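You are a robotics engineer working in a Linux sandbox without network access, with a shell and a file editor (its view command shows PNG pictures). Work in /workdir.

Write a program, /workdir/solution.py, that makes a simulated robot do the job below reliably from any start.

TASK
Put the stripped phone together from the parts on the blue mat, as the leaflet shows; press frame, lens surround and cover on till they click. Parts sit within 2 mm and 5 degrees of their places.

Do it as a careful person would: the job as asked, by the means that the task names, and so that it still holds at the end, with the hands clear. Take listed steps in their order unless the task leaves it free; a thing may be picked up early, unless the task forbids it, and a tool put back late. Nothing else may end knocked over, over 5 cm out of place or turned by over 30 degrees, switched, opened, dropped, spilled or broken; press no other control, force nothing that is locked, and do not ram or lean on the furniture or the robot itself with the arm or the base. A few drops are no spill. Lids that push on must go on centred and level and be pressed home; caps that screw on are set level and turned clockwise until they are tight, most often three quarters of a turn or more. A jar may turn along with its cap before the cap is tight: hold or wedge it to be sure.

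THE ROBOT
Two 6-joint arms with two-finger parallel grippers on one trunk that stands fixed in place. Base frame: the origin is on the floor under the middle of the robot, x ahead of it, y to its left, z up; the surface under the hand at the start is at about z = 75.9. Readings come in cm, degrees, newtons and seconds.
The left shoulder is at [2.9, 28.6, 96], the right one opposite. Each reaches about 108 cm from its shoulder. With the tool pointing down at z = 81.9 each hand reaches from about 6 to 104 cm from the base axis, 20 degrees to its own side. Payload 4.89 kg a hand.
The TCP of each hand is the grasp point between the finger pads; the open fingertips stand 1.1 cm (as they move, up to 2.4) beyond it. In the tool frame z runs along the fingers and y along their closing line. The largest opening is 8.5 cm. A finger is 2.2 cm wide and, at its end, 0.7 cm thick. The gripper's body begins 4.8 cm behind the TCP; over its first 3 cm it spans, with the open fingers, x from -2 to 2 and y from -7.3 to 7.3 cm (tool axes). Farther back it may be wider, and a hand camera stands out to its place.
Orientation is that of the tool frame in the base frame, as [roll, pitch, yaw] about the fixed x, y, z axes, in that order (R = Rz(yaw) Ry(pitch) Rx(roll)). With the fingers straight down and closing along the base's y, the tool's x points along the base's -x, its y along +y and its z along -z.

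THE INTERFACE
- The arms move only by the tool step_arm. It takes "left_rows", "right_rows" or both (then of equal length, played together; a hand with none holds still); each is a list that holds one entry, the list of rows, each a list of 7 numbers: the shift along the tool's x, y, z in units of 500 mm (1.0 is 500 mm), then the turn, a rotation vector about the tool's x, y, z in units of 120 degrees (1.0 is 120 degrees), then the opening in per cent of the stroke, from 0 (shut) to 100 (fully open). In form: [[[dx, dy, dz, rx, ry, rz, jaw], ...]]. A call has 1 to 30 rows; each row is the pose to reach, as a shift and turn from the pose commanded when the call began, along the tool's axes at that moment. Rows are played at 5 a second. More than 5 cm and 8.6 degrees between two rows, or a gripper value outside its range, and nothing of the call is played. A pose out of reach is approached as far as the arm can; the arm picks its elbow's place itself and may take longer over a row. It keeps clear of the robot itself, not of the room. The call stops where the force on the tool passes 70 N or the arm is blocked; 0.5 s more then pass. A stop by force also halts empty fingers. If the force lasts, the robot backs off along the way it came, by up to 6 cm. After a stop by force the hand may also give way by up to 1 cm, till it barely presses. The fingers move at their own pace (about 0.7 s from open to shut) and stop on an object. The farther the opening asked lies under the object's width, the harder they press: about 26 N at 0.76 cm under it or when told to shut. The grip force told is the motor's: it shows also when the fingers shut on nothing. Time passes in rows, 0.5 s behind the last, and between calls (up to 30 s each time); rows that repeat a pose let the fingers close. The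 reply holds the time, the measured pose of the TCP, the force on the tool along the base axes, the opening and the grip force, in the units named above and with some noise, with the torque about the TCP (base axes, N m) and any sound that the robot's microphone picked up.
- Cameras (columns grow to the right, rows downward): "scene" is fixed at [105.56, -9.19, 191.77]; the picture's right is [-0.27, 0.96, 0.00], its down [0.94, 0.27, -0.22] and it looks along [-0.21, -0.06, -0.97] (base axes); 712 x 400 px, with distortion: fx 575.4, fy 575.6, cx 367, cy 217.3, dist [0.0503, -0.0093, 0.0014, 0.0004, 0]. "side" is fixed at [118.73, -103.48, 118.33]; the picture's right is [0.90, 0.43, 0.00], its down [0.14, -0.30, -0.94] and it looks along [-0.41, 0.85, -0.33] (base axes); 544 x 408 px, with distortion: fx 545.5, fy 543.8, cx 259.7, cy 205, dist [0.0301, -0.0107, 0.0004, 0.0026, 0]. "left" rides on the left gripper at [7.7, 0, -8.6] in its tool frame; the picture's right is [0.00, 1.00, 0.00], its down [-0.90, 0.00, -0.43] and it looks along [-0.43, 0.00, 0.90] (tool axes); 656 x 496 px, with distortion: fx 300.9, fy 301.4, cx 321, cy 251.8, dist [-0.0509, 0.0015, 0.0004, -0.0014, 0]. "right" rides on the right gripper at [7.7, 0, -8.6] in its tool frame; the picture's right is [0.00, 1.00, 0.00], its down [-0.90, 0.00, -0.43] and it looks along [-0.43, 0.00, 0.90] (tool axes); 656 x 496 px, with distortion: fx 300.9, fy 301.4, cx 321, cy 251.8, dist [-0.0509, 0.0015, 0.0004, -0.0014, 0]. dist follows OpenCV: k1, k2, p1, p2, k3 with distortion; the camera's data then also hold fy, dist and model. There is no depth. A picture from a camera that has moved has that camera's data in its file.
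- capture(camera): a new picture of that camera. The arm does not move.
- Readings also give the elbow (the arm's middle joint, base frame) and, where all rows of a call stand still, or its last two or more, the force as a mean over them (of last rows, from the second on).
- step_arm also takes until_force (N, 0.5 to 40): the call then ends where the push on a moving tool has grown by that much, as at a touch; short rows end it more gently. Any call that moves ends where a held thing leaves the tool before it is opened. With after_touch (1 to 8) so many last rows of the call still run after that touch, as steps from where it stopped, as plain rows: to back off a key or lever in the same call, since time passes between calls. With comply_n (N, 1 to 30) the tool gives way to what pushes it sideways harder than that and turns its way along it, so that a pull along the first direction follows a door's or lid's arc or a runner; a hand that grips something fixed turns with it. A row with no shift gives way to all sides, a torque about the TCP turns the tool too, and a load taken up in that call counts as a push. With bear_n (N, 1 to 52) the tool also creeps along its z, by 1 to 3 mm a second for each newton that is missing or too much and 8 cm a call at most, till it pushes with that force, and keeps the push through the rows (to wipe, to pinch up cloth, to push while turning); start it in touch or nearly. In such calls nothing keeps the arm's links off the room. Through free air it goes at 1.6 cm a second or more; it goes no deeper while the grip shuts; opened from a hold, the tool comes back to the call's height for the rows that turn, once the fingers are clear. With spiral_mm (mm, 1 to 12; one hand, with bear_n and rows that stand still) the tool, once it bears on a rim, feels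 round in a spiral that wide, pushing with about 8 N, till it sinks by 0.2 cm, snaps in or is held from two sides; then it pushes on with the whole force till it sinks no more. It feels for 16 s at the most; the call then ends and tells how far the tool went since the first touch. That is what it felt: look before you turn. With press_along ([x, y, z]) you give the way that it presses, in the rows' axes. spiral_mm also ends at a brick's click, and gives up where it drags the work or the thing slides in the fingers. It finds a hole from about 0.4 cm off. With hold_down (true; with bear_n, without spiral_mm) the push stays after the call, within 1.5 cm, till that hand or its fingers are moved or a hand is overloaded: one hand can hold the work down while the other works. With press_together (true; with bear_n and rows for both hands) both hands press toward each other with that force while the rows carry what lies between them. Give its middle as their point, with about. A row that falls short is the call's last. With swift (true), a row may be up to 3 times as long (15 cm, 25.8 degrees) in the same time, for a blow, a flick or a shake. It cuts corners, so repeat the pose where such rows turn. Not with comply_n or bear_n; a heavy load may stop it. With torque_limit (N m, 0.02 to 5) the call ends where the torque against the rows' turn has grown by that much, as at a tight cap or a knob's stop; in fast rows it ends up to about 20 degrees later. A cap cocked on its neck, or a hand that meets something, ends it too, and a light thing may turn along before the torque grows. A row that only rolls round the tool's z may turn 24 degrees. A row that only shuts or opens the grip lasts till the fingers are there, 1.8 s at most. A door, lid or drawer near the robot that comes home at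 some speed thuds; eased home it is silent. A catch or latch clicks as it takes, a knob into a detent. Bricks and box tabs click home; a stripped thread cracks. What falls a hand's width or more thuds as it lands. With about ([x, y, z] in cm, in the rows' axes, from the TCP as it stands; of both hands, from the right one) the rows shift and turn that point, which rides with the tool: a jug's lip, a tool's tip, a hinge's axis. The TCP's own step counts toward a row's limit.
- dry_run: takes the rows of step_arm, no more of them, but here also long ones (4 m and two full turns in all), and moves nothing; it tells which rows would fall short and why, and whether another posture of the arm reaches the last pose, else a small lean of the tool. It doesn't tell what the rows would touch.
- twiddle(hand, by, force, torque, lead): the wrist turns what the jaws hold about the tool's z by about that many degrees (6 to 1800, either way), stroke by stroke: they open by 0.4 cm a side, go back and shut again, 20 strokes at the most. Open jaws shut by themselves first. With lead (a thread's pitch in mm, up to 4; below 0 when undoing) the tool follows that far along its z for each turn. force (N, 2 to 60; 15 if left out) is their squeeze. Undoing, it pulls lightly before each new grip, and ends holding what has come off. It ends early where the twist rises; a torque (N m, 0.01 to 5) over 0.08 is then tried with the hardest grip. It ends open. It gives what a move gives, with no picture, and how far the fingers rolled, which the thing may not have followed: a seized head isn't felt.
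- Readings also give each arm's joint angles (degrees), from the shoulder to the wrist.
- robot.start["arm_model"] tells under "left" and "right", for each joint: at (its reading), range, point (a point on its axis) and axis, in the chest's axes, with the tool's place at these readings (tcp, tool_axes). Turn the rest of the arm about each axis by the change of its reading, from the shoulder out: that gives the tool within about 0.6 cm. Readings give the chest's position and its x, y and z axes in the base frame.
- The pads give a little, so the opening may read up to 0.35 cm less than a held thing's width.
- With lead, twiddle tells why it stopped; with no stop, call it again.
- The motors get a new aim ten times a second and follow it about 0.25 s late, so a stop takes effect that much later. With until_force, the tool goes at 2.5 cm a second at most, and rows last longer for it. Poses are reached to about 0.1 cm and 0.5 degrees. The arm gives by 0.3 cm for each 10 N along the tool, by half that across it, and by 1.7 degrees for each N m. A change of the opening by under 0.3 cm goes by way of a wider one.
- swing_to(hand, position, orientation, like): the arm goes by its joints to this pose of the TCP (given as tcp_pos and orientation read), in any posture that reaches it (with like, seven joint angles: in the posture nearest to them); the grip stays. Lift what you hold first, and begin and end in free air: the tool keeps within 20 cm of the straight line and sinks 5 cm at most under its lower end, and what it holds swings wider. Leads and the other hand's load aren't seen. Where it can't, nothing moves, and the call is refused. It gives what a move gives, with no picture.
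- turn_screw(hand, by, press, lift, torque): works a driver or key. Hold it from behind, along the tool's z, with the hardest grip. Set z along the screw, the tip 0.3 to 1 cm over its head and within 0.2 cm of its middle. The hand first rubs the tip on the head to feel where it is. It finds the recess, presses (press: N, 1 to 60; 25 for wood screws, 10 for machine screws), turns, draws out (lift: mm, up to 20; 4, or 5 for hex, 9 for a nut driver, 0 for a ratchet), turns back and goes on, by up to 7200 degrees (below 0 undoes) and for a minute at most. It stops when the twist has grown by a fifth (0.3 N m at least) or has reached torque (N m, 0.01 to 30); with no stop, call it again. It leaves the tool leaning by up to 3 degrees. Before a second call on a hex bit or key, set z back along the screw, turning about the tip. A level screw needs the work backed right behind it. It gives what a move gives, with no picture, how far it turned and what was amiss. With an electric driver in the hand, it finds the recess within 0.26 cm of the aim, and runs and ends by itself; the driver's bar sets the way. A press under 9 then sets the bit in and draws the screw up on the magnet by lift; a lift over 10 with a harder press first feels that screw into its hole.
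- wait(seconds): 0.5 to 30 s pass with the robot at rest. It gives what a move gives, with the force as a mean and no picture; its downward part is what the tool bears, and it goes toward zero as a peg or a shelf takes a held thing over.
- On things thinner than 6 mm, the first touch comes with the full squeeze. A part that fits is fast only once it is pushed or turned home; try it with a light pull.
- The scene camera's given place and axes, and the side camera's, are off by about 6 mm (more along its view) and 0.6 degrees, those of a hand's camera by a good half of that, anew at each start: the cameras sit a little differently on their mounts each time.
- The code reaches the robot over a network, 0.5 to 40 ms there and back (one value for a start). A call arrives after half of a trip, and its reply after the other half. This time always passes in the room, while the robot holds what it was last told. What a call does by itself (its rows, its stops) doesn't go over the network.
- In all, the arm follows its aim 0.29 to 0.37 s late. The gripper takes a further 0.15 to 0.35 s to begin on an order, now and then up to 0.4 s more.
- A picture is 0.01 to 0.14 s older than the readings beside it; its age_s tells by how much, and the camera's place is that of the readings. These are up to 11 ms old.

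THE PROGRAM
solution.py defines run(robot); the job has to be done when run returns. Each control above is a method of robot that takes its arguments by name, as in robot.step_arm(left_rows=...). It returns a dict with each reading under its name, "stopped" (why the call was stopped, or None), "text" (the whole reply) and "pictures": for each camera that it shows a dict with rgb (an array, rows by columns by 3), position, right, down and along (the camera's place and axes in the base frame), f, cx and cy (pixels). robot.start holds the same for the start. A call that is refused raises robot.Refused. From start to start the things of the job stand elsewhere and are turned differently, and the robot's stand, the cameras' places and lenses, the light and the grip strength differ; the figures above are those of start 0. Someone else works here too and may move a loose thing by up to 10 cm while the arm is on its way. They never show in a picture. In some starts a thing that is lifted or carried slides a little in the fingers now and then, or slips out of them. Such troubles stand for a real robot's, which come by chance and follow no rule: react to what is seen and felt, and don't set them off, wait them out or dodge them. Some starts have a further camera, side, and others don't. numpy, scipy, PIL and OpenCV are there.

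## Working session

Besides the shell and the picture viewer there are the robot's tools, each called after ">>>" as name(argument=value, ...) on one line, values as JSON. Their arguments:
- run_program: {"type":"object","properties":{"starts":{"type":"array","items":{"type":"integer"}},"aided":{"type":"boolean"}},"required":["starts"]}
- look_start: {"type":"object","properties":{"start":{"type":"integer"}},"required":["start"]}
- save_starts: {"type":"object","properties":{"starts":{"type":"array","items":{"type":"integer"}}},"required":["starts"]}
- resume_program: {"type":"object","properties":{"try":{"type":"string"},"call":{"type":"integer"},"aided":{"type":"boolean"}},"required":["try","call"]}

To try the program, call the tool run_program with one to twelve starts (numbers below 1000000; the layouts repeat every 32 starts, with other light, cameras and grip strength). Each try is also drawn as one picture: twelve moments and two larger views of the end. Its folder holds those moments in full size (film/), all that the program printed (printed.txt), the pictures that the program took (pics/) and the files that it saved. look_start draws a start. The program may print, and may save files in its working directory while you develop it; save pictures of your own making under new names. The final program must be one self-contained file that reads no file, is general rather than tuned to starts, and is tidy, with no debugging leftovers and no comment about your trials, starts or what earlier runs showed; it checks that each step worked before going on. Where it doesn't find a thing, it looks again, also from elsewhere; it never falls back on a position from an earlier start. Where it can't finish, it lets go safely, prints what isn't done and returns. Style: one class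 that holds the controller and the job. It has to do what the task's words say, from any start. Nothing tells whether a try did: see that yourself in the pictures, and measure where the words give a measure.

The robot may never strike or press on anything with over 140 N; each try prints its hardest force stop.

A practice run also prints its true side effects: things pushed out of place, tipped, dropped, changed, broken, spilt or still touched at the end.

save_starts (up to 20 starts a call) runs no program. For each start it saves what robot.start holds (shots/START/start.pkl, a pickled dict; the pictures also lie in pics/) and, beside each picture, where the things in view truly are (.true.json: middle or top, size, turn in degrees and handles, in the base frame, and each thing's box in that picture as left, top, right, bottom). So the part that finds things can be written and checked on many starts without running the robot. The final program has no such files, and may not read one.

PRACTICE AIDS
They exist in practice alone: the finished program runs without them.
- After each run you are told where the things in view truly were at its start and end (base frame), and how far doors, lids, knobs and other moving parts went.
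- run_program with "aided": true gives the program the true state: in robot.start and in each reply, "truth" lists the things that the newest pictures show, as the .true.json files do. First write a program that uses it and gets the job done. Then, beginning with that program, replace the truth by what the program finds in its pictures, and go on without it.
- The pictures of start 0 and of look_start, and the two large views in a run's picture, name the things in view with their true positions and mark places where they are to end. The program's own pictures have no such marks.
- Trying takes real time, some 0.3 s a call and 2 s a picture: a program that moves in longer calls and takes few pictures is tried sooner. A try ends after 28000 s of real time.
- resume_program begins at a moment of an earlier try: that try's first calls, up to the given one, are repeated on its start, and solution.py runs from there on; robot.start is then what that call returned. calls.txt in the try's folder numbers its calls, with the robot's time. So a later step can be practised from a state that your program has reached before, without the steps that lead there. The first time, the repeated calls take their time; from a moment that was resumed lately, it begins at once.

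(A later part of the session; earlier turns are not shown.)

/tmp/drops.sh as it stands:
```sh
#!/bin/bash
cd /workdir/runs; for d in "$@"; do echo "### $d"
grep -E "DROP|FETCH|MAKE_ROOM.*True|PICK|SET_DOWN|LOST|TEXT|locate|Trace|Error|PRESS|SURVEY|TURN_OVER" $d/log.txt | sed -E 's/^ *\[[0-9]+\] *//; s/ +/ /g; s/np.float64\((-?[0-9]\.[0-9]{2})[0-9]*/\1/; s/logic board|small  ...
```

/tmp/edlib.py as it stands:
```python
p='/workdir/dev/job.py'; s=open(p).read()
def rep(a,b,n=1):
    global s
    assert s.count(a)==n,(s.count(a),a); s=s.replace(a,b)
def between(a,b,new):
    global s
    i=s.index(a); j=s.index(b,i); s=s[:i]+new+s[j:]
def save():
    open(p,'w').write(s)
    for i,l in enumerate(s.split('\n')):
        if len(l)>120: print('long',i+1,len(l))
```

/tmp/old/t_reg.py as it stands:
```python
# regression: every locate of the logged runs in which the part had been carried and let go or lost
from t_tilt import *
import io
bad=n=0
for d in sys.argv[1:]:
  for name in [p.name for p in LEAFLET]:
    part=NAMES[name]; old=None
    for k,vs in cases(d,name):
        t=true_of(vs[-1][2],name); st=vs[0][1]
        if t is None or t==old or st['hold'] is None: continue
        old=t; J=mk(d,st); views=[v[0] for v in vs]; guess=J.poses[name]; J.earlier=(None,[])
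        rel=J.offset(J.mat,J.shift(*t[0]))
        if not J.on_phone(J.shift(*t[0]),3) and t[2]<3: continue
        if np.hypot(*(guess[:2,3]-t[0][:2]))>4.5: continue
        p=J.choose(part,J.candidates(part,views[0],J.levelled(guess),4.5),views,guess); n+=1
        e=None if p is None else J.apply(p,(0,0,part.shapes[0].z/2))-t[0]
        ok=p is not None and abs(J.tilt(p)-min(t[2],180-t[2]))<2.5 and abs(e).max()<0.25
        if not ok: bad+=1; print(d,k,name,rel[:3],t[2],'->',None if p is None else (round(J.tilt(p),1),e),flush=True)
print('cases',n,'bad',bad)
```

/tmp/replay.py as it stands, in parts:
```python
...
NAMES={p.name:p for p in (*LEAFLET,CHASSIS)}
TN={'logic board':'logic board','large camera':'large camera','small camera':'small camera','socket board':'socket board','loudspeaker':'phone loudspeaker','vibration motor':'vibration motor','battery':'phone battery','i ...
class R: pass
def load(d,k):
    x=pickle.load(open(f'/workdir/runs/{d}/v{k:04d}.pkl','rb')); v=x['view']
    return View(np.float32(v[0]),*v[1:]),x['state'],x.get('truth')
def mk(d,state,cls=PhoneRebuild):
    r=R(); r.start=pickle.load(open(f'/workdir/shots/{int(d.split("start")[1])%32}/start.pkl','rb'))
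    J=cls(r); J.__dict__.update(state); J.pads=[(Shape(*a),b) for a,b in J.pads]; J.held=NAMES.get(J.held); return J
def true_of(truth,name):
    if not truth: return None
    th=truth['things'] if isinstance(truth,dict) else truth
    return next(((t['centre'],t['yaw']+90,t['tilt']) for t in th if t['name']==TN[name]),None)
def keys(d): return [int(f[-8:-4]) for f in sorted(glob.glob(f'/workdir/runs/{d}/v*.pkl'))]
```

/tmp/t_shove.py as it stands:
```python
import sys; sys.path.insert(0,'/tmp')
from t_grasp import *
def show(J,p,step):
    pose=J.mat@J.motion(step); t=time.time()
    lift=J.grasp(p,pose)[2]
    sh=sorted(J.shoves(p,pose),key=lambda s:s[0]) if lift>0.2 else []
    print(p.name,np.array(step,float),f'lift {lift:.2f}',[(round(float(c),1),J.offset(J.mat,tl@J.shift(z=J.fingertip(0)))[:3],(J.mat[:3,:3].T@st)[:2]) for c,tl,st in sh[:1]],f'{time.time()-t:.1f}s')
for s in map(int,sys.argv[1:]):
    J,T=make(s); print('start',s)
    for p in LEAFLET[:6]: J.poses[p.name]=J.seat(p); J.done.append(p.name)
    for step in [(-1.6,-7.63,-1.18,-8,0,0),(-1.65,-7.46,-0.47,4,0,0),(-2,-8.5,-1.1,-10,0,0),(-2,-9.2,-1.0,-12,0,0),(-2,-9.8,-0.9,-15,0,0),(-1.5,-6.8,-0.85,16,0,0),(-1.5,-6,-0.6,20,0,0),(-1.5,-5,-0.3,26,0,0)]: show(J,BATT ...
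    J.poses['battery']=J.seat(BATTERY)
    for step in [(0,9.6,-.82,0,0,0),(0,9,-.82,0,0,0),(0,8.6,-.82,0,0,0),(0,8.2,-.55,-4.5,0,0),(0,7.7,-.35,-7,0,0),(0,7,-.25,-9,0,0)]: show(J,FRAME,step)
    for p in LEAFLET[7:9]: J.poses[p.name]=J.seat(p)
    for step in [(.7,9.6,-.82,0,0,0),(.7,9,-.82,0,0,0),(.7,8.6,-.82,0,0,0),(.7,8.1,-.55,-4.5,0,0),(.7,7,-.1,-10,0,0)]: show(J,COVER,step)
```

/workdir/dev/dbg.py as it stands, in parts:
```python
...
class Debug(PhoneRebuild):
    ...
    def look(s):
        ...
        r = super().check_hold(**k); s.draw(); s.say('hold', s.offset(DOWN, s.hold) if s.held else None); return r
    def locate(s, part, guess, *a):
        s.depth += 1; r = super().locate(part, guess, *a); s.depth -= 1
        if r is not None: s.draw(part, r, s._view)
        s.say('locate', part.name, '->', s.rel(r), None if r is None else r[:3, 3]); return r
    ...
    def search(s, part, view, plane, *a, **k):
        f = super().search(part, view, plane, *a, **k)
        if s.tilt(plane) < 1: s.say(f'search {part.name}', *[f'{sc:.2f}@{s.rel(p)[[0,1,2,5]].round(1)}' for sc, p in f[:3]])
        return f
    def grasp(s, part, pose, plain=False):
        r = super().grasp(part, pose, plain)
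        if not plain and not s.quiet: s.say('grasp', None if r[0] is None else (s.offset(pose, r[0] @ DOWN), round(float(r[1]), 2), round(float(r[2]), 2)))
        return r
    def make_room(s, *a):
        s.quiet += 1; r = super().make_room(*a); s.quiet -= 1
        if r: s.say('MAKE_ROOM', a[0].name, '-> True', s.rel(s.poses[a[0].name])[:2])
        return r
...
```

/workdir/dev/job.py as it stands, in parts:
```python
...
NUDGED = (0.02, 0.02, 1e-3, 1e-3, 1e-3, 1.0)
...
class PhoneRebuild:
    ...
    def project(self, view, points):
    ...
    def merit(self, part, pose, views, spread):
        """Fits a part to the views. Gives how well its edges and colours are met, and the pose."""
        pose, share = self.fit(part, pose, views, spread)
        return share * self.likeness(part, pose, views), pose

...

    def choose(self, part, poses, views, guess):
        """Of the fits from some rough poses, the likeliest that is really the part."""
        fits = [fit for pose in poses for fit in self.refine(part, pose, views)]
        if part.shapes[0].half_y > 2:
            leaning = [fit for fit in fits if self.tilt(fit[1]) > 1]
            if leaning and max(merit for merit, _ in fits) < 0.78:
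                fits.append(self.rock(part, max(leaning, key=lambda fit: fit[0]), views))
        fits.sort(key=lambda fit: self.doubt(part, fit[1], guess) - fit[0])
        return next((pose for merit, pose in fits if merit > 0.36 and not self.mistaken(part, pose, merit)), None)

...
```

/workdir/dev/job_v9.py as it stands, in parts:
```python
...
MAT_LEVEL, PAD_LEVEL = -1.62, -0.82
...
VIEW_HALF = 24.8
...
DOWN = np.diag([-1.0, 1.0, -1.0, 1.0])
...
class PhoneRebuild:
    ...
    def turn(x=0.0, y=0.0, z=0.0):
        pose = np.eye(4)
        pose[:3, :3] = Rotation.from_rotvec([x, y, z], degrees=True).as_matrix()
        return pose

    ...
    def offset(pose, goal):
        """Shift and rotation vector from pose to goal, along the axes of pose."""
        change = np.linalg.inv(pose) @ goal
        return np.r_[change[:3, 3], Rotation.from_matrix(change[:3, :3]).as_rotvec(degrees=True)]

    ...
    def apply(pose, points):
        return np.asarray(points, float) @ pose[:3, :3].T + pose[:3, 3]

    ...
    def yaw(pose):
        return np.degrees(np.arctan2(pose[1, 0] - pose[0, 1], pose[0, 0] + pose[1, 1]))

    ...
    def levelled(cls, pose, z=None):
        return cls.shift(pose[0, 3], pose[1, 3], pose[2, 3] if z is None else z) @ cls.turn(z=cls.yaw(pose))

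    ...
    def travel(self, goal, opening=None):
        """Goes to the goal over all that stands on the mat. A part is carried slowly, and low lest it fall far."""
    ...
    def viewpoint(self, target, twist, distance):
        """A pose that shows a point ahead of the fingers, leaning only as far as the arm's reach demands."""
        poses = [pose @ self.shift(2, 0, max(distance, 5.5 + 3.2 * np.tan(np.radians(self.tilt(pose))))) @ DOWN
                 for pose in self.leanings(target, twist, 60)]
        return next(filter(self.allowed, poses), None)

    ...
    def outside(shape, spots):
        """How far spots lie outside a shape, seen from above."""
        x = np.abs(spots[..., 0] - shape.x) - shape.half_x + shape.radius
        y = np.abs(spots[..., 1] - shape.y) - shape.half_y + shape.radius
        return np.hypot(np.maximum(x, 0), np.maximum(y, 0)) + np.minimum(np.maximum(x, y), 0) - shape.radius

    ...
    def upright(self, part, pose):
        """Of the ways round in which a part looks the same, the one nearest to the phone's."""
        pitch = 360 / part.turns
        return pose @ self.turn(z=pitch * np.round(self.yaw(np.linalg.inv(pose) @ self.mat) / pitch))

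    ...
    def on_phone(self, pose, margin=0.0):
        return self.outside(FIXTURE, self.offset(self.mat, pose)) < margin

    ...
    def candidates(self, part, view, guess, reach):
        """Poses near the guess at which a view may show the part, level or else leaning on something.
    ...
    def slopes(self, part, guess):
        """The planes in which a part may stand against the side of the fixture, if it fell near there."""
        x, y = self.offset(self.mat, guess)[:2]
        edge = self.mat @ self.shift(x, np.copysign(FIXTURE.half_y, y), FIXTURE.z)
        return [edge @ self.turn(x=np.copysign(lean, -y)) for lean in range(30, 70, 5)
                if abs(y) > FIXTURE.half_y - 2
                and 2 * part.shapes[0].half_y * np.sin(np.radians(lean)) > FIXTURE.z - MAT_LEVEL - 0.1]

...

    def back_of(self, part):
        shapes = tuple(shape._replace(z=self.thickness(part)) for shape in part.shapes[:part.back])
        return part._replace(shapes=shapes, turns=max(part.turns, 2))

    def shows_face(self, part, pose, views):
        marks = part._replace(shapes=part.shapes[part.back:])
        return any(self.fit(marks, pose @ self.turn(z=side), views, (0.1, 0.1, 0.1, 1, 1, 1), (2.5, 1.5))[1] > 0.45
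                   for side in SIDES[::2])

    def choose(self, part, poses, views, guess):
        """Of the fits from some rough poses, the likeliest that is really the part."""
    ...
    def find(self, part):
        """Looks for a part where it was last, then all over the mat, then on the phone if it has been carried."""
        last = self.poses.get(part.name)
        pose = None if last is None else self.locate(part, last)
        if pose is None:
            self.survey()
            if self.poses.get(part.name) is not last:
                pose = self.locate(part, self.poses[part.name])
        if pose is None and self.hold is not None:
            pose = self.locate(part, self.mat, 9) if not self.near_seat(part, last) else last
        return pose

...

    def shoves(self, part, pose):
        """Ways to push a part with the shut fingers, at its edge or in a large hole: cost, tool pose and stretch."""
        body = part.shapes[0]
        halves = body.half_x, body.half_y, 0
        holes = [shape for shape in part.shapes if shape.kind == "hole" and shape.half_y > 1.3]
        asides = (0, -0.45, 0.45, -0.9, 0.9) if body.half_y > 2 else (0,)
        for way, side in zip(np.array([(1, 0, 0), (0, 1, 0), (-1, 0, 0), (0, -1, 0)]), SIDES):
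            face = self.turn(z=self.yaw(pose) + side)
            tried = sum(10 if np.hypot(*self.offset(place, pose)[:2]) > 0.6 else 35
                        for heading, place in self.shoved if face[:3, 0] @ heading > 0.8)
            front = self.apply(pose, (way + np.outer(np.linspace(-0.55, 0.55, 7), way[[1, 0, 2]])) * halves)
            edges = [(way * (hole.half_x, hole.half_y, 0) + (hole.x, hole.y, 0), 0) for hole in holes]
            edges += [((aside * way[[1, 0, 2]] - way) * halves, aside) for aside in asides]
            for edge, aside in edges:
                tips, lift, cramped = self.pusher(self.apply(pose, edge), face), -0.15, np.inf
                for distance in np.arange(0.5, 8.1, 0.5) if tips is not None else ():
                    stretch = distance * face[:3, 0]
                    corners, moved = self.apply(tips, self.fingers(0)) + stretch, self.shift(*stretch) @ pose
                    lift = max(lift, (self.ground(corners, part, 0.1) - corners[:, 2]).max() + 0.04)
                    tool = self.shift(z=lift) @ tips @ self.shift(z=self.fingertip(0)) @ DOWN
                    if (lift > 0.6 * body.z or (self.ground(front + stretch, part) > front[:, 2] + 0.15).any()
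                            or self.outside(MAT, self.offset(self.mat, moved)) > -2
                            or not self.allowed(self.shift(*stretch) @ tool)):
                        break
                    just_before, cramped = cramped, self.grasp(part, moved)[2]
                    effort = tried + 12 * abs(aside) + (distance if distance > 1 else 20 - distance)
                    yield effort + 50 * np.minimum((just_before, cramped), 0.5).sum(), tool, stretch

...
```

```bash
cd /tmp; cat > /tmp/t_edge.py <<'E'
from replay import *
import cv2
rows=[]
for d,nth in (('032_start9',0),('032_start11',1),('032_start22',1),('032_start4',0)):
    L=open(f'/workdir/runs/{d}/log.txt').read()
    k=int(re.findall(r'\[(\d+)\] DROP',L)[nth]); K=[q for q in keys(d) if q>k][:8]
    print(d,K,re.findall(r'\[%d\]\s+TRUTH.*'%K[0],L))
    tiles=[]
    for q in K[:7]:
        v,st,tr=load(d,q); J=mk(d,st)
        name={'032_start9':'lens surround','032_start11':'lens surround','032_start22':'loudspeaker','032_start4':'large camera'}[d]
        t=true_of(load(d,K[0])[2],name) or true_of(load(d,K[1])[2],name)
        c=J.project(v,np.array(t[0])).astype(int)
        im=cv2.copyMakeBorder(v.rgb[...,::-1].astype(np.uint8),400,400,400,400,0)
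        c=np.clip(c,-200,800)+400
        tile=cv2.resize(im[c[1]-70:c[1]+70,c[0]-70:c[0]+70],(240,240),interpolation=cv2.INTER_CUBIC)
        cv2.putText(tile,str(q),(3,14),0,0.5,(0,255,255),1); tiles.append(tile)
    rows.append(np.hstack(tiles))
cv2.imwrite('/tmp/edge.png',np.vstack(rows))
E
python3 t_edge.py
```

```text
032_start9 [80, 82, 84, 86, 88, 90, 92, 94] ['[80]    TRUTH lens surround ([85.6, 14.0, 77.7], -90.0, 63, [76.4, 79.0])']
032_start11 [136, 138, 140, 142, 144, 146, 148, 150] ['[136]    TRUTH lens surround ([80.7, 4.1, 77.8], -90.0, 69, [76.5, 79.0])']
032_start22 [117, 119, 121, 123, 125, 127, 129, 131] ['[117]    TRUTH phone loudspeaker ([78.0, 3.9, 77.5], -95.0, 72, [76.5, 78.6])']
032_start4 [115, 117, 119, 121, 123, 125, 127, 129] ['[115]    TRUTH large camera ([79.7, 3.2, 76.7], 94.0, 180, [76.5, 76.9])']
```

View /tmp/edge.png

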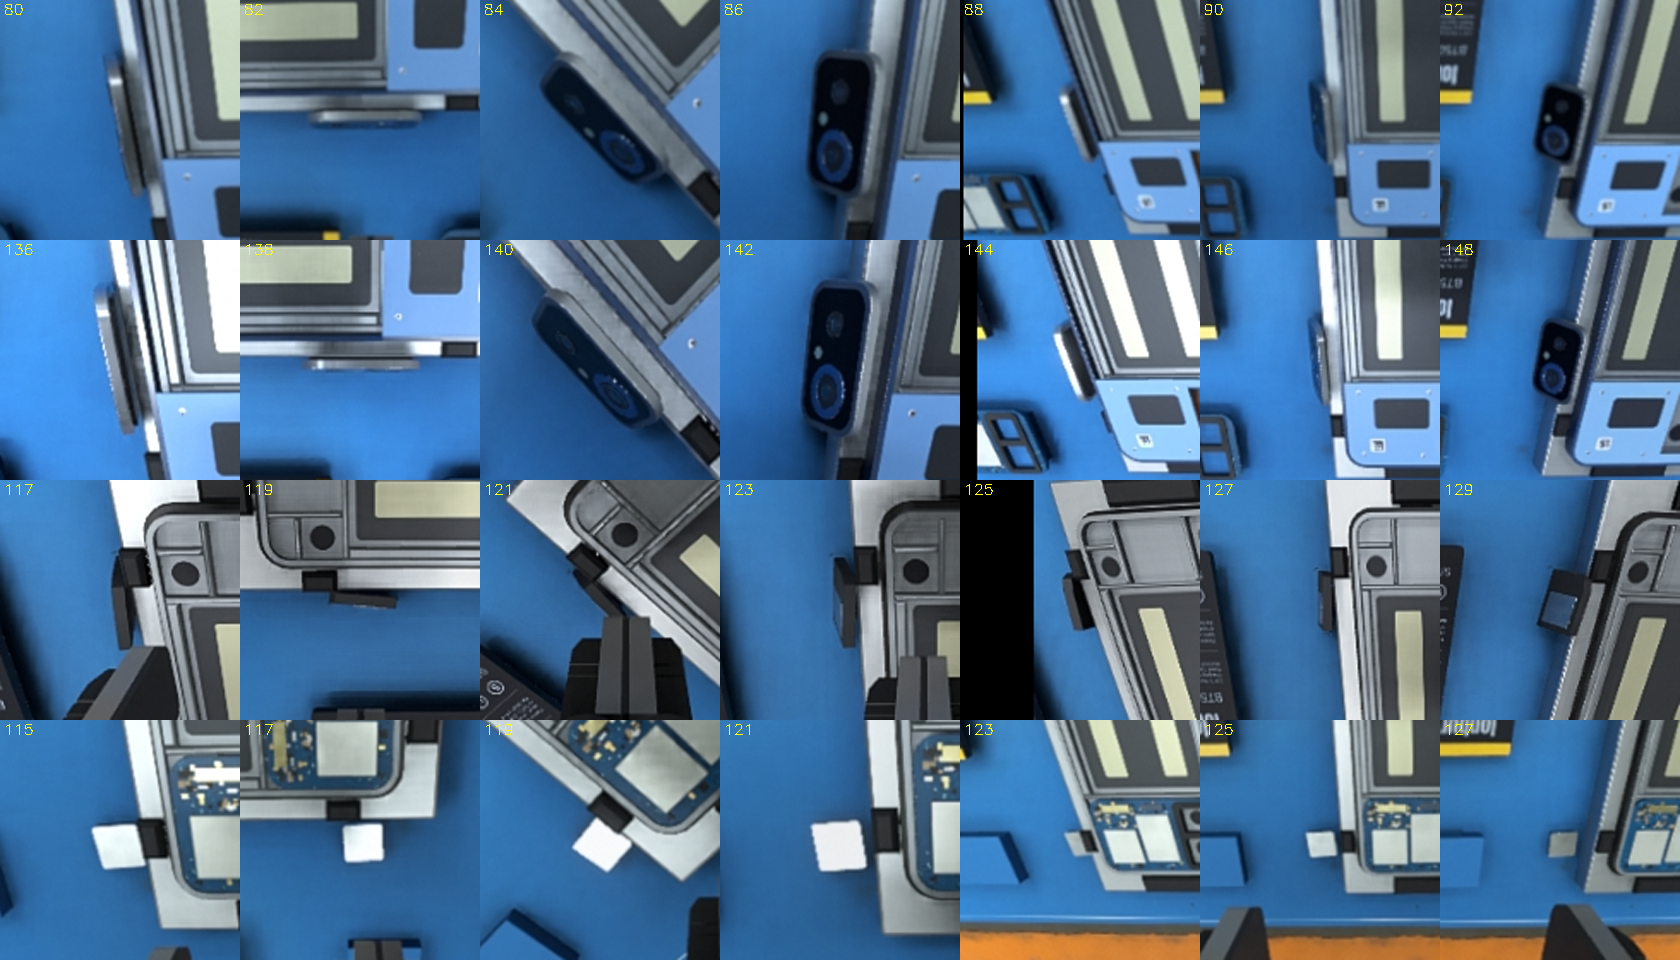

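```bash
cd /workdir; cat dev/exp_drag.py; grep -l "DRAG" runs/*/log.txt; grep -h -E "DRAG|TRUTH" $(grep -l "DRAG" runs/*/log.txt) | head -40; cat /tmp/t_tilt.py; cat /tmp/t_flip.py; cat /tmp/t_shove2.py
```

```text
part = BATTERY
J.earlier = (None, [])
J.measure(part)
def drop(x, y, z, yaw=0):
    pose = J.find(part); J.poses[part.name] = pose
    assert J.pick(part, pose)
    tool = J.mat @ J.shift(x, y, z) @ J.turn(z=yaw) @ np.linalg.inv(J.hold)
    J.travel(J.shift(z=0.3) @ tool); J.settle(tool, 0.05, 0.1)
    J.let_go()
    pose = J.find(part); J.poses[part.name] = pose
    return pose
def drag(pose, spot, way, force):
    h = J.touch(pose, spot, force)
    J.say('touch', h, J.push())
    way = J.mat[:3, :3] @ np.array([*way, 0])
    n = int(np.linalg.norm(way) / 0.4) + 1
    for i in range(n):
        J.go(J.shift(*(way / n)[:2], (J.push() - force) / STIFFNESS) @ J.aim, step=0.25, rest=2)
        J.say('drag', J.rel(J.tool())[:3], J.reading.get('left_mean force'), J.reading['left_moment'])
        if np.hypot(*J.reading['left_mean force'][:2]) > 8: break
    J.ease_off()
    pose = J.locate(part, J.shift(*way / 2) @ pose); J.poses[part.name] = pose
    return pose
pose = drop(-1.6, -7.7, 0.3)
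pose = drag(pose, part.presses[0], (-0.9, -4.8), 3.5)
if J.tilt(pose) > 3:
    pose = drag(pose, (0, -2.2, 0.4), (0, -3), 3.5)
from replay import *
import time,os
def cases(d,name):
    K=keys(d); L=open(f'/workdir/runs/{d}/log.txt').read().split('\n')
    for l in L:
        m=re.match(r'\[(\d+)\] locate (.*?) -> (.*)',l)
        if not m or m[2]!=name: continue
        k=int(m[1]); i=K.index(k); vs=[load(d,q) for q in K[i-2:i+1]]
        if any(v[0].opening>1 for v in vs): continue
        yield k,vs
if __name__=='__main__':
 name=sys.argv[1]; part=NAMES[name]
 for d in sys.argv[2:]:
  old=None
  for k,vs in cases(d,name):
    t=true_of(vs[-1][2],name)
    if t is None or t[2]<int(os.environ.get('MIN',3)) or t==old: continue
    old=t
    J=mk(d,vs[0][1]); views=[v[0] for v in vs]; guess=J.poses[name]; J.earlier=(None,[])
    if np.hypot(*(views[0].tool[:2,3]-guess[:2,3]))>12: guess=J.seat(part)
    t0=time.time()
    p=J.choose(part,J.candidates(part,views[0],J.levelled(guess),4.5),views,guess)
    if p is None: print(d,k,t,'NONE'); continue
    e=J.apply(p,(0,0,part.shapes[0].z/2))-t[0]
    print(d[4:],k,t[2],f'-> {J.tilt(p):.1f} m={J.merit(part,p,views,NUDGED)[0]:.2f} d={J.doubt(part,p,guess):.2f} err',e,f'{time.time()-t0:.0f}s','' if abs(J.tilt(p)-t[2])<1.6 and abs(e).max()<0.2 else 'BAD')
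from t_tilt import *
src=open('/tmp/t_reg.py').read(); exec(src[src.index('def earlier'):src.index('bad=n=0')])
class S(PhoneRebuild):
    def fit(s,part,*a,**k):
        r=super().fit(part,*a,**k)
        if part.shapes[0].kind=='mark': s.sh.append(round(float(r[1]),2))
        return r
for d,name in [(a.split(':')[0],a.split(':')[1]) for a in sys.argv[1:]]:
    part=NAMES[name]; old=None
    for k,vs in cases(d,name):
        t=true_of(vs[-1][2],name); st=vs[0][1]
        if t is None or t==old: continue
        old=t; J=mk(d,st,S); J.sh=[]; views=[v[0] for v in vs]; guess=J.poses[name]; J.earlier=earlier(d,name,k); J.fell=True
        if np.hypot(*(guess[:2,3]-t[0][:2]))>4.5: continue
        t0=time.time(); p=J.either_side(part,J.candidates(part,views[0],J.levelled(guess),4.5),views,guess)
        tilt=None if p is None else np.degrees(np.arccos(np.clip(p[2,2],-1,1)))
        e=None if p is None else J.apply(p,(0,0,0.2*np.sign(p[2,2])))-t[0]
        print(d[4:],k,name[:6],t[2],'->',None if p is None else round(tilt),J.sh,f'{time.time()-t0:.0f}s','' if p is not None and abs(tilt-t[2])<5 and abs(e).max()<0.25 else f'BAD {e}',flush=True)
import sys; sys.path.insert(0,'/tmp')
from t_grasp import *
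src=open('/tmp/t_shove.py').read(); exec(src[src.index('def show'):src.index('for s in map')])
for s in map(int,sys.argv[1:]):
    J,T=make(s); print('start',s)
    for p in LEAFLET[:6]: J.poses[p.name]=J.seat(p); J.done.append(p.name)
    for step in [(-1.3,-6.6,-.77,16,0,0),(0,-6.6,-.77,16,0,0),(1.2,-6.7,-.8,15.4,0,0),(-1.7,-7.15,-.85,14,0,0),(-1.6,-7.63,-1.18,-8,0,0),(-1.3,-5.8,-.6,19,0,0),(-1.3,-5.2,-.4,24,0,0),(-1.3,-5.6,-.55,20,-2,10),(-1.1,-4.8,-.29,26.5,0,0)]: show(J,BATTERY,step)
```

```bash
cd /workdir; grep -l "\] *drag" runs/*/log.txt; for f in $(grep -l "\] *drag" runs/*/log.txt); do echo $f; grep -E "drag|TRUTH|touch|locate" $f | cut -c1-170 | head -50; done; cat /tmp/t_shove.py /tmp/t_grasp.py
```

```text
import sys; sys.path.insert(0,'/tmp')
from t_grasp import *
def show(J,p,step):
    pose=J.mat@J.motion(step); t=time.time()
    lift=J.grasp(p,pose)[2]
    sh=sorted(J.shoves(p,pose),key=lambda s:s[0]) if lift>0.2 else []
    print(p.name,np.array(step,float),f'lift {lift:.2f}',[(round(float(c),1),J.offset(J.mat,tl@J.shift(z=J.fingertip(0)))[:3],(J.mat[:3,:3].T@st)[:2]) for c,tl,st in sh[:1]],f'{time.time()-t:.1f}s')
for s in map(int,sys.argv[1:]):
    J,T=make(s); print('start',s)
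    for p in LEAFLET[:6]: J.poses[p.name]=J.seat(p); J.done.append(p.name)
    for step in [(-1.6,-7.63,-1.18,-8,0,0),(-1.65,-7.46,-0.47,4,0,0),(-2,-8.5,-1.1,-10,0,0),(-2,-9.2,-1.0,-12,0,0),(-2,-9.8,-0.9,-15,0,0),(-1.5,-6.8,-0.85,16,0,0),(-1.5,-6,-0.6,20,0,0),(-1.5,-5,-0.3,26,0,0)]: show(J,BATTERY,step)
    J.poses['battery']=J.seat(BATTERY)
    for step in [(0,9.6,-.82,0,0,0),(0,9,-.82,0,0,0),(0,8.6,-.82,0,0,0),(0,8.2,-.55,-4.5,0,0),(0,7.7,-.35,-7,0,0),(0,7,-.25,-9,0,0)]: show(J,FRAME,step)
    for p in LEAFLET[7:9]: J.poses[p.name]=J.seat(p)
    for step in [(.7,9.6,-.82,0,0,0),(.7,9,-.82,0,0,0),(.7,8.6,-.82,0,0,0),(.7,8.1,-.55,-4.5,0,0),(.7,7,-.1,-10,0,0)]: show(J,COVER,step)
import sys,pickle,numpy as np,time
sys.path.insert(0,'/workdir/dev')
from job import *
from kin import truth
np.set_printoptions(suppress=True, precision=2, linewidth=200)
NM={'logic board':BOARD,'large camera':LARGE_CAMERA,'small camera':SMALL_CAMERA,'socket board':SOCKET,'phone loudspeaker':SPEAKER,'vibration motor':MOTOR,'phone battery':BATTERY,'inner frame':FRAME,'lens surround':SURROUND,'teal phone cover':COVER}
class R: pass
def make(s):
    r=R(); r.start=pickle.load(open(f'/workdir/shots/{s}/start.pkl','rb'))
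    J=PhoneRebuild(r); T=truth(s); c=T['phone chassis']
    J.mat=J.poses['chassis']=J.shift(c['centre'][0],c['centre'][1]-0.09,78.14)@J.turn(z=c['yaw']+90)
    for n,p in NM.items():
        if n in T: J.poses[p.name]=J.shift(T[n]['centre'][0],T[n]['centre'][1]-0.09,77.32)@J.turn(z=T[n]['yaw']+90)
    J.pads=[(pad,J.poses[p.name]) for p in LEAFLET if p.name in J.poses for pad in J.pads_of(p)]
    return J,T
if __name__=='__main__':
  for s in map(int,sys.argv[1:]):
    J,T=make(s); print('start',s,J.mat[:3,3], J.yaw(J.mat))
    for p in LEAFLET:
        if p.name not in J.poses: print('  missing',p.name); continue
        t=time.time(); tool,w,l=J.grasp(p,J.poses[p.name])
        if tool is None: print('  ',p.name,None); continue
        J.held,J.hold=p,np.linalg.inv(tool)@J.poses[p.name]
        J.tool=lambda tool=tool: tool; st=J.seating()
        print(f'   {p.name:16s}',J.offset(J.poses[p.name],tool@DOWN),round(w,2),round(l,2),np.array(J.posture(tool)),'seat' if st is not None else ('spot',J.offset(J.mat,J.free_spot())[:3]), f'{time.time()-t:.2f}s')
        J.held=None; J.poses[p.name]=J.seat(p); J.done.append(p.name)
```

```bash
cd /workdir; diff <(sed -n '/def shoves/,/def make_room/p' dev/job_v8.py) <(sed -n '/def shoves/,/def make_room/p' dev/job_v9.py)
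cat > /tmp/ed8.py <<'E'
from edlib import *
import edlib
v8=open('/workdir/dev/job_v8.py').read()
between('    def shoves(','    def make_room(',v8[v8.index('    def shoves('):v8.index('    def make_room(')])
rep('for lean in range(30, 70, 5)','for lean in range(30, 80, 5)')
between('    def locate(','    def back_of(','''    def locate(self, part, guess, reach=4.5, from_outside=False):
        """Looks at a part from three sides, near a guess. Gives its pose, also if it leans, or None."""
        tool = self.grasp(part, self.levelled(guess), plain=True)[0]
        last = self.yaw(self.mat) if tool is None or from_outside else self.twist(tool)[0]
        side = self.yaw(self.mat) + np.copysign(90, self.offset(self.mat, guess)[1]) * (-1 if from_outside else 1)
        first = min(last - 90, last + 90, key=lambda twist: abs(twist - side) + abs(twist) / 10)
        views, poses = [], []
        for twist, distance in zip(np.linspace(first, last, 3), (9, 5.5, 5.5)):
            target = self.offset(self.mat, (poses or [guess])[0])[:3]
            target = np.clip(target, (-20, -VIEW_HALF, PAD_LEVEL), (20, VIEW_HALF, 0.4))
            tool = self.viewpoint(self.apply(self.mat, target), twist, distance)
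            if tool is not None and self.travel(tool, opening=0):
                views.append(self.look())
                if len(views) == 1:
                    poses = self.candidates(part, views[0], self.levelled(guess), reach)
                if not poses and not self.fell:
                    return None
        return self.either_side(part, poses, views, guess) if views else None

    def either_side(self, part, poses, views, guess):
        """The pose of a part, with z pointing down if it has tumbled off the fixture onto its face."""
        pose = self.choose(part, poses, views, guess)
        if not (self.fell and part.back) or (pose is not None and self.shows_face(part, pose, views)):
            return pose
        back, floor = self.back_of(part), self.levelled(guess, self.mat[2, 3] + MAT_LEVEL)
        poses = [self.upright(back, rough) for view in views for score, rough in self.search(back, view, floor, 4.5)
                 if score > 0.45 and self.on_phone(rough, 4) and not self.on_phone(rough)]
        turned = self.choose(back, poses, views, guess)
        if turned is None or turned[2, 3] > floor[2, 3] + 0.4:
            return pose
        if self.shows_face(part, turned, views):
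            return self.choose(part, [turned, turned @ self.turn(z=180)], views, guess)
        return turned @ DOWN

''')
rep('''        """Looks for a part where it was last, then all over the mat, then on the phone if it has been carried."""
        last = self.poses.get(part.name)
        pose = None if last is None else self.locate(part, last)
''','''        """Looks for a part where it was last, then all over the mat, then on the phone if it has been carried.

        A part that stands against the fixture shows its face only to a view from outside.
        """
        last = self.poses.get(part.name)
        pose = None if last is None else self.locate(part, last)
        if pose is None and self.fell and self.on_phone(last, 2.5):
            pose = self.locate(part, last, from_outside=True)
''')
save()
E
cd /tmp; python3 ed8.py; cd /workdir; sed -i 's/def locate(s, part, guess, \*a):/def locate(s, part, guess, *a, **k):/; s/r = super().locate(part, guess, \*a);/r = super().locate(part, guess, *a, **k);/' dev/dbg.py
cd /tmp; (timeout 560 python3 t_flip.py "032_start4:large camera" "032_start22:loudspeaker" "032_start3:loudspeaker" "032_start6:lens surround" > a.txt 2>&1 & timeout 560 python3 t_flip.py "032_start38:socket board" "032_start14:socket board" "032_start11:lens surround" "032_start9:lens surround" > b.txt 2>&1; wait); cat a.txt b.txt
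```

```text
5a6
>         asides = (0, -0.45, 0.45, -0.9, 0.9) if body.half_y > 2 else (0,)
11,13c12,15
<             edges = [-way * halves] + [way * (hole.half_x, hole.half_y, 0) + (hole.x, hole.y, 0) for hole in holes]
<             for edge in self.apply(pose, edges):
<                 tips, lift, cramped = self.pusher(edge, face), -0.15, np.inf
---
>             edges = [(way * (hole.half_x, hole.half_y, 0) + (hole.x, hole.y, 0), 0) for hole in holes]
>             edges += [((aside * way[[1, 0, 2]] - way) * halves, aside) for aside in asides]
>             for edge, aside in edges:
>                 tips, lift, cramped = self.pusher(self.apply(pose, edge), face), -0.15, np.inf
24c26
<                     effort = tried + (distance if distance > 1 else 20 - distance)
---
>                     effort = tried + 12 * abs(aside) + (distance if distance > 1 else 20 - distance)
start4 78 large  0 -> 0 [0.92] 1s 
start4 102 large  0 -> 0 [1.0] 0s 
start4 121 large  180 -> 180 [0.0, 0.0] 4s 
start4 390 large  180 -> 180 [0.13, 0.13] 5s 
start4 441 large  0 -> 0 [0.98] 3s 
start22 38 loudsp 0 -> 0 [1.0] 1s 
start22 63 loudsp 0 -> 0 [1.0] 1s 
start22 82 loudsp 180 -> 180 [0.13, 0.16, 0.16, 0.12] 10s 
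start22 103 loudsp 0 -> 0 [1.0] 7s 
start22 123 loudsp 72 -> None [] 8s BAD None
start3 35 loudsp 0 -> 0 [0.99] 2s 
start3 55 loudsp 180 -> 180 [0.0, 0.1] 8s 
start3 79 loudsp 0 -> 0 [1.0] 8s 
start3 103 loudsp 8 -> 9 [1.0] 7s 
start6 72 lens s 0 -> 0 [0.9] 1s 
start6 92 lens s 180 -> 0 [0.5] 3s BAD [ 3.85 -2.85  2.37]
start6 138 lens s 0 -> 0 [0.89] 4s 
start6 159 lens s 51 -> 52 [0.84] 5s 
start6 184 lens s 0 -> 0 [0.87] 1s 
start38 35 socket 0 -> 0 [0.89] 2s 
start38 54 socket 46 -> None [] 8s BAD None
start38 92 socket 0 -> 0 [0.95] 1s 
start38 110 socket 178 -> 180 [0.25, 0.26, 0.25, 0.26] 7s 
start38 129 socket 0 -> 0 [0.96] 7s 
start14 37 socket 0 -> 0 [0.97] 8s 
start14 61 socket 0 -> 0 [0.85] 1s 
start14 83 socket 178 -> 180 [0.07, 0.2, 0.18, 0.15] 11s 
start14 102 socket 0 -> 0 [0.98] 8s 
start14 122 socket 42 -> 42 [0.75] 9s 
start14 148 socket 0 -> 0 [0.99] 1s 
start11 76 lens s 0 -> 0 [0.87] 1s 
start11 96 lens s 46 -> 47 [0.81] 6s 
start11 123 lens s 0 -> 0 [0.86] 1s 
start11 142 lens s 69 -> None [] 5s BAD None
start9 67 lens s 0 -> 0 [0.86] 1s 
start9 86 lens s 63 -> None [] 5s BAD None
```

```bash
cd /workdir; /tmp/drops.sh 032_start6 032_start38; grep -E "^\[(92)\]" runs/032_start6/log.txt | grep -v search | cut -c1-140 | head -40;  grep -E "^\[(50|54)\]" runs/032_start38/log.txt | cut -c1-140 | head -40
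```

```text
### 032_start6
survey (0.0,12.8,-0.8 r-0,0,-0) P snap PRESS  -> (-0.00), True) OK True (-4.5,-20.7,-0.8 r0,0,0) P  
  DROP 3.2,-4.5: (7.1,-9.6,0.7 r0,0,0) p-FAIL (3.3,-6.7,-1.6 r0,180,0) P TURN (0.0,-6.7,-1.6 r0,0,-0) P  
  DROP 2.5,-5.1: (2.5,-5.0,-0.7 r51,-0,0) P D (1.4,10.0,-1.6 r-0,0,0) P snap PRESS  -> (-0.00), True) OK True 

### 032_start38
survey (2.4,-20.8,-0.8 r0,-0,-0) P  
  DROP -4.5,-5.3: (-4.8,-4.7,-0.8 r-118,135,-0) p-FAIL TURN (-4.7,-5.1,-0.5 r45,1,3) P D (-10.0,-9.9,-1.6 r0,0,2) P  
  DROP -4.8,-4.3: (-4.9,-6.7,-1.6 r-3,-179,0) P TURN (0.1,-6.9,-1.6 r0,0,2) P PRESS  -> (0.01), True) OK True 

[92]  refine 0.31 [ 3.279 -6.774 -1.62   0.     0.     0.175]
[92]  refine 0.16 [  3.114  -5.886  -0.164   0.      0.    179.578]
[92]  refine 0.13 [  3.218  -4.1     0.683   1.887 -85.468 157.829]
[92]  refine 0.25 [ 7.047 -9.53   1.309 -0.     0.    10.511]
[92]  refine 0.39 [ 7.15  -9.676  0.744  0.     0.     0.794]
[92]  accept 0.39 [ 7.15  -9.676  0.744  0.     0.     0.794]
[92]  fit lens surround v92 n=3 share=0.50 [ 7.154 -9.662  0.731  0.022 -0.003  0.792] moved [ 0.004  0.014 -0.012  0.022 -0.003 -0.002]
[92] locate lens surround -> [ 7.15  -9.676  0.744  0.     0.     0.794] [84.949  9.346 78.867]
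[92]  grasp (array([-0.   ,  0.   ,  2.448,  0.   ,  0.   ,  0.   ]), 2.6, 0.0)
[50]  search socket board 0.25@[-4.9 -5.1 -1.6 90.1] 0.24@[-6.8 -2.6 -1.6 90.1] 0.19@[ -3.8  -2.7  -1.6 -89.9]
[50]  search socket board 0.25@[-5.1 -4.8 -0.8 90.1] 0.23@[-6.5 -2.5 -0.8 90.1] 0.18@[-6.5 -0.7 -0.8 90.1]
[50]  search socket board 0.25@[-5.2 -4.6 -0.2 90.1] 0.25@[-6.4 -2.4 -0.2 90.1] 0.22@[ -3.5  -2.1  -0.2 -89.9]
[50]  search socket board 0.26@[-5.2 -4.5  0.4 90.1] 0.23@[-6.3 -2.3  0.4 90.1] 0.22@[ -3.4  -2.    0.4 -89.9]
[54]  refine 0.29 [-4.814 -4.633 -0.82   0.     0.    82.114]
[54]  refine 0.33 [-5.125 -4.67  -0.521 -0.     0.    90.055]
[54]  refine 0.30 [ -6.547  -2.822  -0.82    0.     -0.    -88.667]
[54]  refine 0.33 [-6.545 -2.414 -0.004 -0.     0.    89.85 ]
[54]  refine 0.22 [ -3.535  -2.123   0.021  -0.     -0.    -90.041]
[54]  refine 0.22 [ -3.534  -2.123   0.021  -0.     -0.    -90.001]
[54]  refine 0.26 [-0.636 -9.646  1.703 -0.     0.     1.867]
[54]  refine 0.54 [-4.754 -4.667 -0.532 26.486 10.493 79.602]
[54]  refine 0.52 [ -5.11   -4.668  -0.82    0.      0.    -90.059]
[54]  refine 0.63 [ -6.554  -2.701  -0.509  28.874  29.819 -86.608]
[54]  refine 0.44 [ -6.55   -2.417  -0.139  -0.      0.    -90.206]
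[54]  refine 0.30 [ -3.506  -2.125  -0.089   0.      0.    -89.999]
[54]  refine 0.21 [ -3.495  -2.078   1.302  -0.      0.    -90.633]
[54]  refine 0.56 [-0.954 -9.352  2.37   0.    -0.    -0.081]
[54]  VETO 0.54 [-4.754 -4.667 -0.532 26.486 10.493 79.602]
[54]  VETO 0.50 [ -5.121  -4.617  -0.357   6.916  10.869 -90.172]
[54]  VETO 0.47 [ -5.052  -4.679  -0.594  -0.     -0.    -89.111]
[54]  VETO 0.52 [ -5.11   -4.668  -0.82    0.      0.    -90.059]
[54]  VETO 0.44 [ -6.55   -2.417  -0.139  -0.      0.    -90.206]
[54]  VETO 0.63 [ -6.554  -2.701  -0.509  28.874  29.819 -86.608]
[54]  VETO 0.37 [ -6.616  -2.365   0.176  12.458  11.335 -89.503]
[54]  VETO 0.40 [ -6.551  -2.586  -0.82    0.     -0.    -89.647]
[54]  VETO 0.56 [-0.954 -9.352  2.37   0.    -0.    -0.081]
[54]  accept 0.43 [-4.803 -4.712 -0.82  -0.    -0.    82.121]
[54]  fit socket board v54 n=3 share=0.42 [-4.817 -4.721 -0.799  0.053  0.048 82.458] moved [-0.01   0.012  0.021  0.065  0.001  0.337]
[54]  fit socket board v54 n=3 share=0.44 [ -4.744  -4.744  -0.844  -0.006   0.113 -98.163] moved [ 0.023  0.063 -0.024 -0.078  0.062 -0.284
[54] locate socket board -> [  -4.803   -4.712   -0.82  -118.234  135.723   -0.   ] [72.983 14.244 77.285]
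[54]   grasp (array([ 1.1  ,  0.194,  1.947, -4.799, 54.856,  9.219]), 3.17, 0.42)
```

```bash
cd /workdir; cat > /tmp/ed9.py <<'E'
from edlib import *
between('        return self.either_side(part, poses, views, guess) if views else None','    def back_of(','''        pose = self.face_down(part, views, guess) if self.fell and part.back else None
        return self.choose(part, poses, views, guess) if pose is None else pose

    def face_down(self, part, views, guess):
        """The pose of a part, with z pointing down, if it has tumbled off the fixture onto its face."""
        back, floor = self.back_of(part), self.levelled(guess, self.mat[2, 3] + MAT_LEVEL)
        poses = [self.upright(back, rough) for view in views for score, rough in self.search(back, view, floor, 4.5)
                 if score > 0.45 and self.on_phone(rough, 4) and not self.on_phone(rough)]
        pose = self.choose(back, poses, views, guess, 0.55)
        if pose is None or pose[2, 3] > floor[2, 3] + 0.4 or self.shows_face(part, pose, views):
            return None
        return pose @ DOWN

''')
rep('def choose(self, part, poses, views, guess):','def choose(self, part, poses, views, guess, least=0.36):')
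rep('if merit > 0.36 and not','if merit > least and not')
rep('''        pose = None if last is None else self.locate(part, last)
        if pose is None and self.fell and self.on_phone(last, 2.5):
            pose = self.locate(part, last, from_outside=True)
''','''        pose = self.locate(part, last, from_outside=True) if self.fell and self.on_phone(last, 2.5) else None
        if pose is None and last is not None:
            pose = self.locate(part, last)
''')
save()
E
cd /tmp; python3 ed9.py
python3 - <<'E'
s=open('/tmp/t_flip.py').read()
s=s.replace("p=J.either_side(part,J.candidates(part,views[0],J.levelled(guess),4.5),views,guess)","p=J.face_down(part,views,guess); m=None if p is None else round(J.merit(J.back_of(part),p@DOWN,views,NUDGED)[0],2)")
s=s[:s.index("    tilt=None")]+"    print(d[4:],k,name[:6],t[2],'->',m,J.sh,f'{time.time()-t0:.0f}s','' if (p is None)==(t[2]<150) else 'BAD',None if p is None else J.apply(p,(0,0,-0.2))-t[0],flush=True)\n"
open('/tmp/t_flip2.py','w').write(s)
E
(timeout 560 python3 t_flip2.py "032_start4:large camera" "032_start22:loudspeaker" "032_start3:loudspeaker" "032_start6:lens surround" "031_start4:large camera" "031_start22:loudspeaker" "031_start3:loudspeaker" "031_start6:lens surround" > a.txt 2>&1 & timeout 560 python3 t_flip2.py "032_start38:socket board" "032_start14:socket board" "032_start11:lens surround" "032_start9:lens surround" "031_start38:socket board"  "031_start11:lens surround" > b.txt 2>&1; wait); cat a.txt b.txt
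```

```text
start4 78 large  0 -> None [] 0s  None
start4 102 large  0 -> None [] 0s  None
start4 121 large  180 -> 0.76 [0.0, 0.0] 1s  [ 0.07 -0.04 -0.03]
start4 390 large  180 -> 0.81 [0.13, 0.13] 1s  [ 0.07 -0.06 -0.03]
start4 441 large  0 -> None [1.0] 1s  None
start22 38 loudsp 0 -> None [] 0s  None
start22 63 loudsp 0 -> None [] 0s  None
start22 82 loudsp 180 -> 1.21 [0.16, 0.12] 1s  [0.02 0.   0.  ]
start22 103 loudsp 0 -> None [1.0] 1s  None
start22 123 loudsp 72 -> None [] 0s  None
start3 35 loudsp 0 -> None [] 0s  None
start3 55 loudsp 180 -> 1.13 [0.0, 0.1] 1s  [ 0.05 -0.02 -0.02]
start3 79 loudsp 0 -> None [1.0] 1s  None
start3 103 loudsp 8 -> None [] 0s  None
start6 72 lens s 0 -> None [] 0s  None
start6 92 lens s 180 -> 0.61 [0.03, 0.06] 1s  [-0.    0.02 -0.14]
start6 138 lens s 0 -> None [0.89] 1s  None
start6 159 lens s 51 -> None [] 0s  None
start6 184 lens s 0 -> None [] 0s  None
start4 78 large  0 -> None [] 0s  None
start4 99 large  0 -> None [] 0s  None
start4 117 large  0 -> None [] 0s  None
start4 134 large  0 -> None [0.9] 1s  None
start4 154 large  0 -> None [] 0s  None
start4 171 large  29 -> None [] 0s  None
start22 38 loudsp 0 -> None [] 0s  None
start22 61 loudsp 0 -> None [] 0s  None
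start22 78 loudsp 50 -> None [] 0s  None
start22 101 loudsp 0 -> None [] 0s  None
start22 118 loudsp 180 -> 1.09 [0.0, 0.08] 1s  [-0.06  0.05  0.02]
start22 136 loudsp 180 -> None [] 0s BAD None
start3 35 loudsp 0 -> None [] 0s  None
start3 56 loudsp 49 -> None [] 0s  None
start3 80 loudsp 0 -> None [] 0s  None
start3 100 loudsp 0 -> None [] 0s  None
start3 117 loudsp 180 -> 1.08 [0.0, 0.07] 1s  [ 0.01 -0.02  0.02]
start6 36 lens s 0 -> None [] 0s  None
start6 56 lens s 48 -> None [] 0s  None
start6 78 lens s 0 -> None [] 0s  None
start6 97 lens s 180 -> 0.64 [0.04, 0.04] 1s  [ 0.01 -0.02 -0.1 ]
start6 226 lens s 180 -> 0.61 [0.04, 0.0] 1s  [ 0.05 -0.   -0.14]
start6 351 lens s 180 -> 0.67 [0.03, 0.0] 1s  [-0.02  0.07 -0.08]
start6 408 lens s 144 -> None [] 0s  None
start6 465 lens s 180 -> None [] 0s BAD None
start38 35 socket 0 -> None [] 0s  None
start38 54 socket 46 -> None [] 0s  None
start38 92 socket 0 -> None [] 0s  None
start38 110 socket 178 -> 1.15 [0.25, 0.26] 1s  [-0.03 -0.06 -0.02]
start38 129 socket 0 -> None [0.96] 1s  None
start14 37 socket 0 -> None [] 0s  None
start14 61 socket 0 -> None [] 0s  None
start14 83 socket 178 -> 1.09 [0.18, 0.15] 1s  [0.01 0.   0.01]
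start14 102 socket 0 -> None [0.98] 1s  None
start14 122 socket 42 -> None [] 0s  None
start14 148 socket 0 -> None [] 0s  None
start11 76 lens s 0 -> None [] 0s  None
start11 96 lens s 46 -> None [] 0s  None
start11 123 lens s 0 -> None [] 0s  None
start11 142 lens s 69 -> None [] 0s  None
start9 67 lens s 0 -> None [] 0s  None
start9 86 lens s 63 -> None [] 0s  None
start38 35 socket 0 -> None [] 0s  None
start38 52 socket 44 -> None [] 0s  None
start38 125 socket 0 -> None [] 0s  None
start38 144 socket 178 -> 1.12 [0.28, 0.29] 1s  [ 0.03 -0.03 -0.02]
start38 162 socket 178 -> None [] 0s BAD None
start38 182 socket 178 -> None [] 0s BAD None
start38 198 socket 178 -> None [] 0s BAD None
start38 215 socket 144 -> None [] 1s  None
start38 237 socket 178 -> None [] 0s BAD None
start11 70 lens s 0 -> None [] 0s  None
start11 89 lens s 51 -> None [] 0s  None
start11 111 lens s 0 -> None [] 0s  None
start11 129 lens s 0 -> None [] 0s  None
start11 147 lens s 43 -> None [] 0s  None
start11 171 lens s 0 -> None [] 0s  None
```

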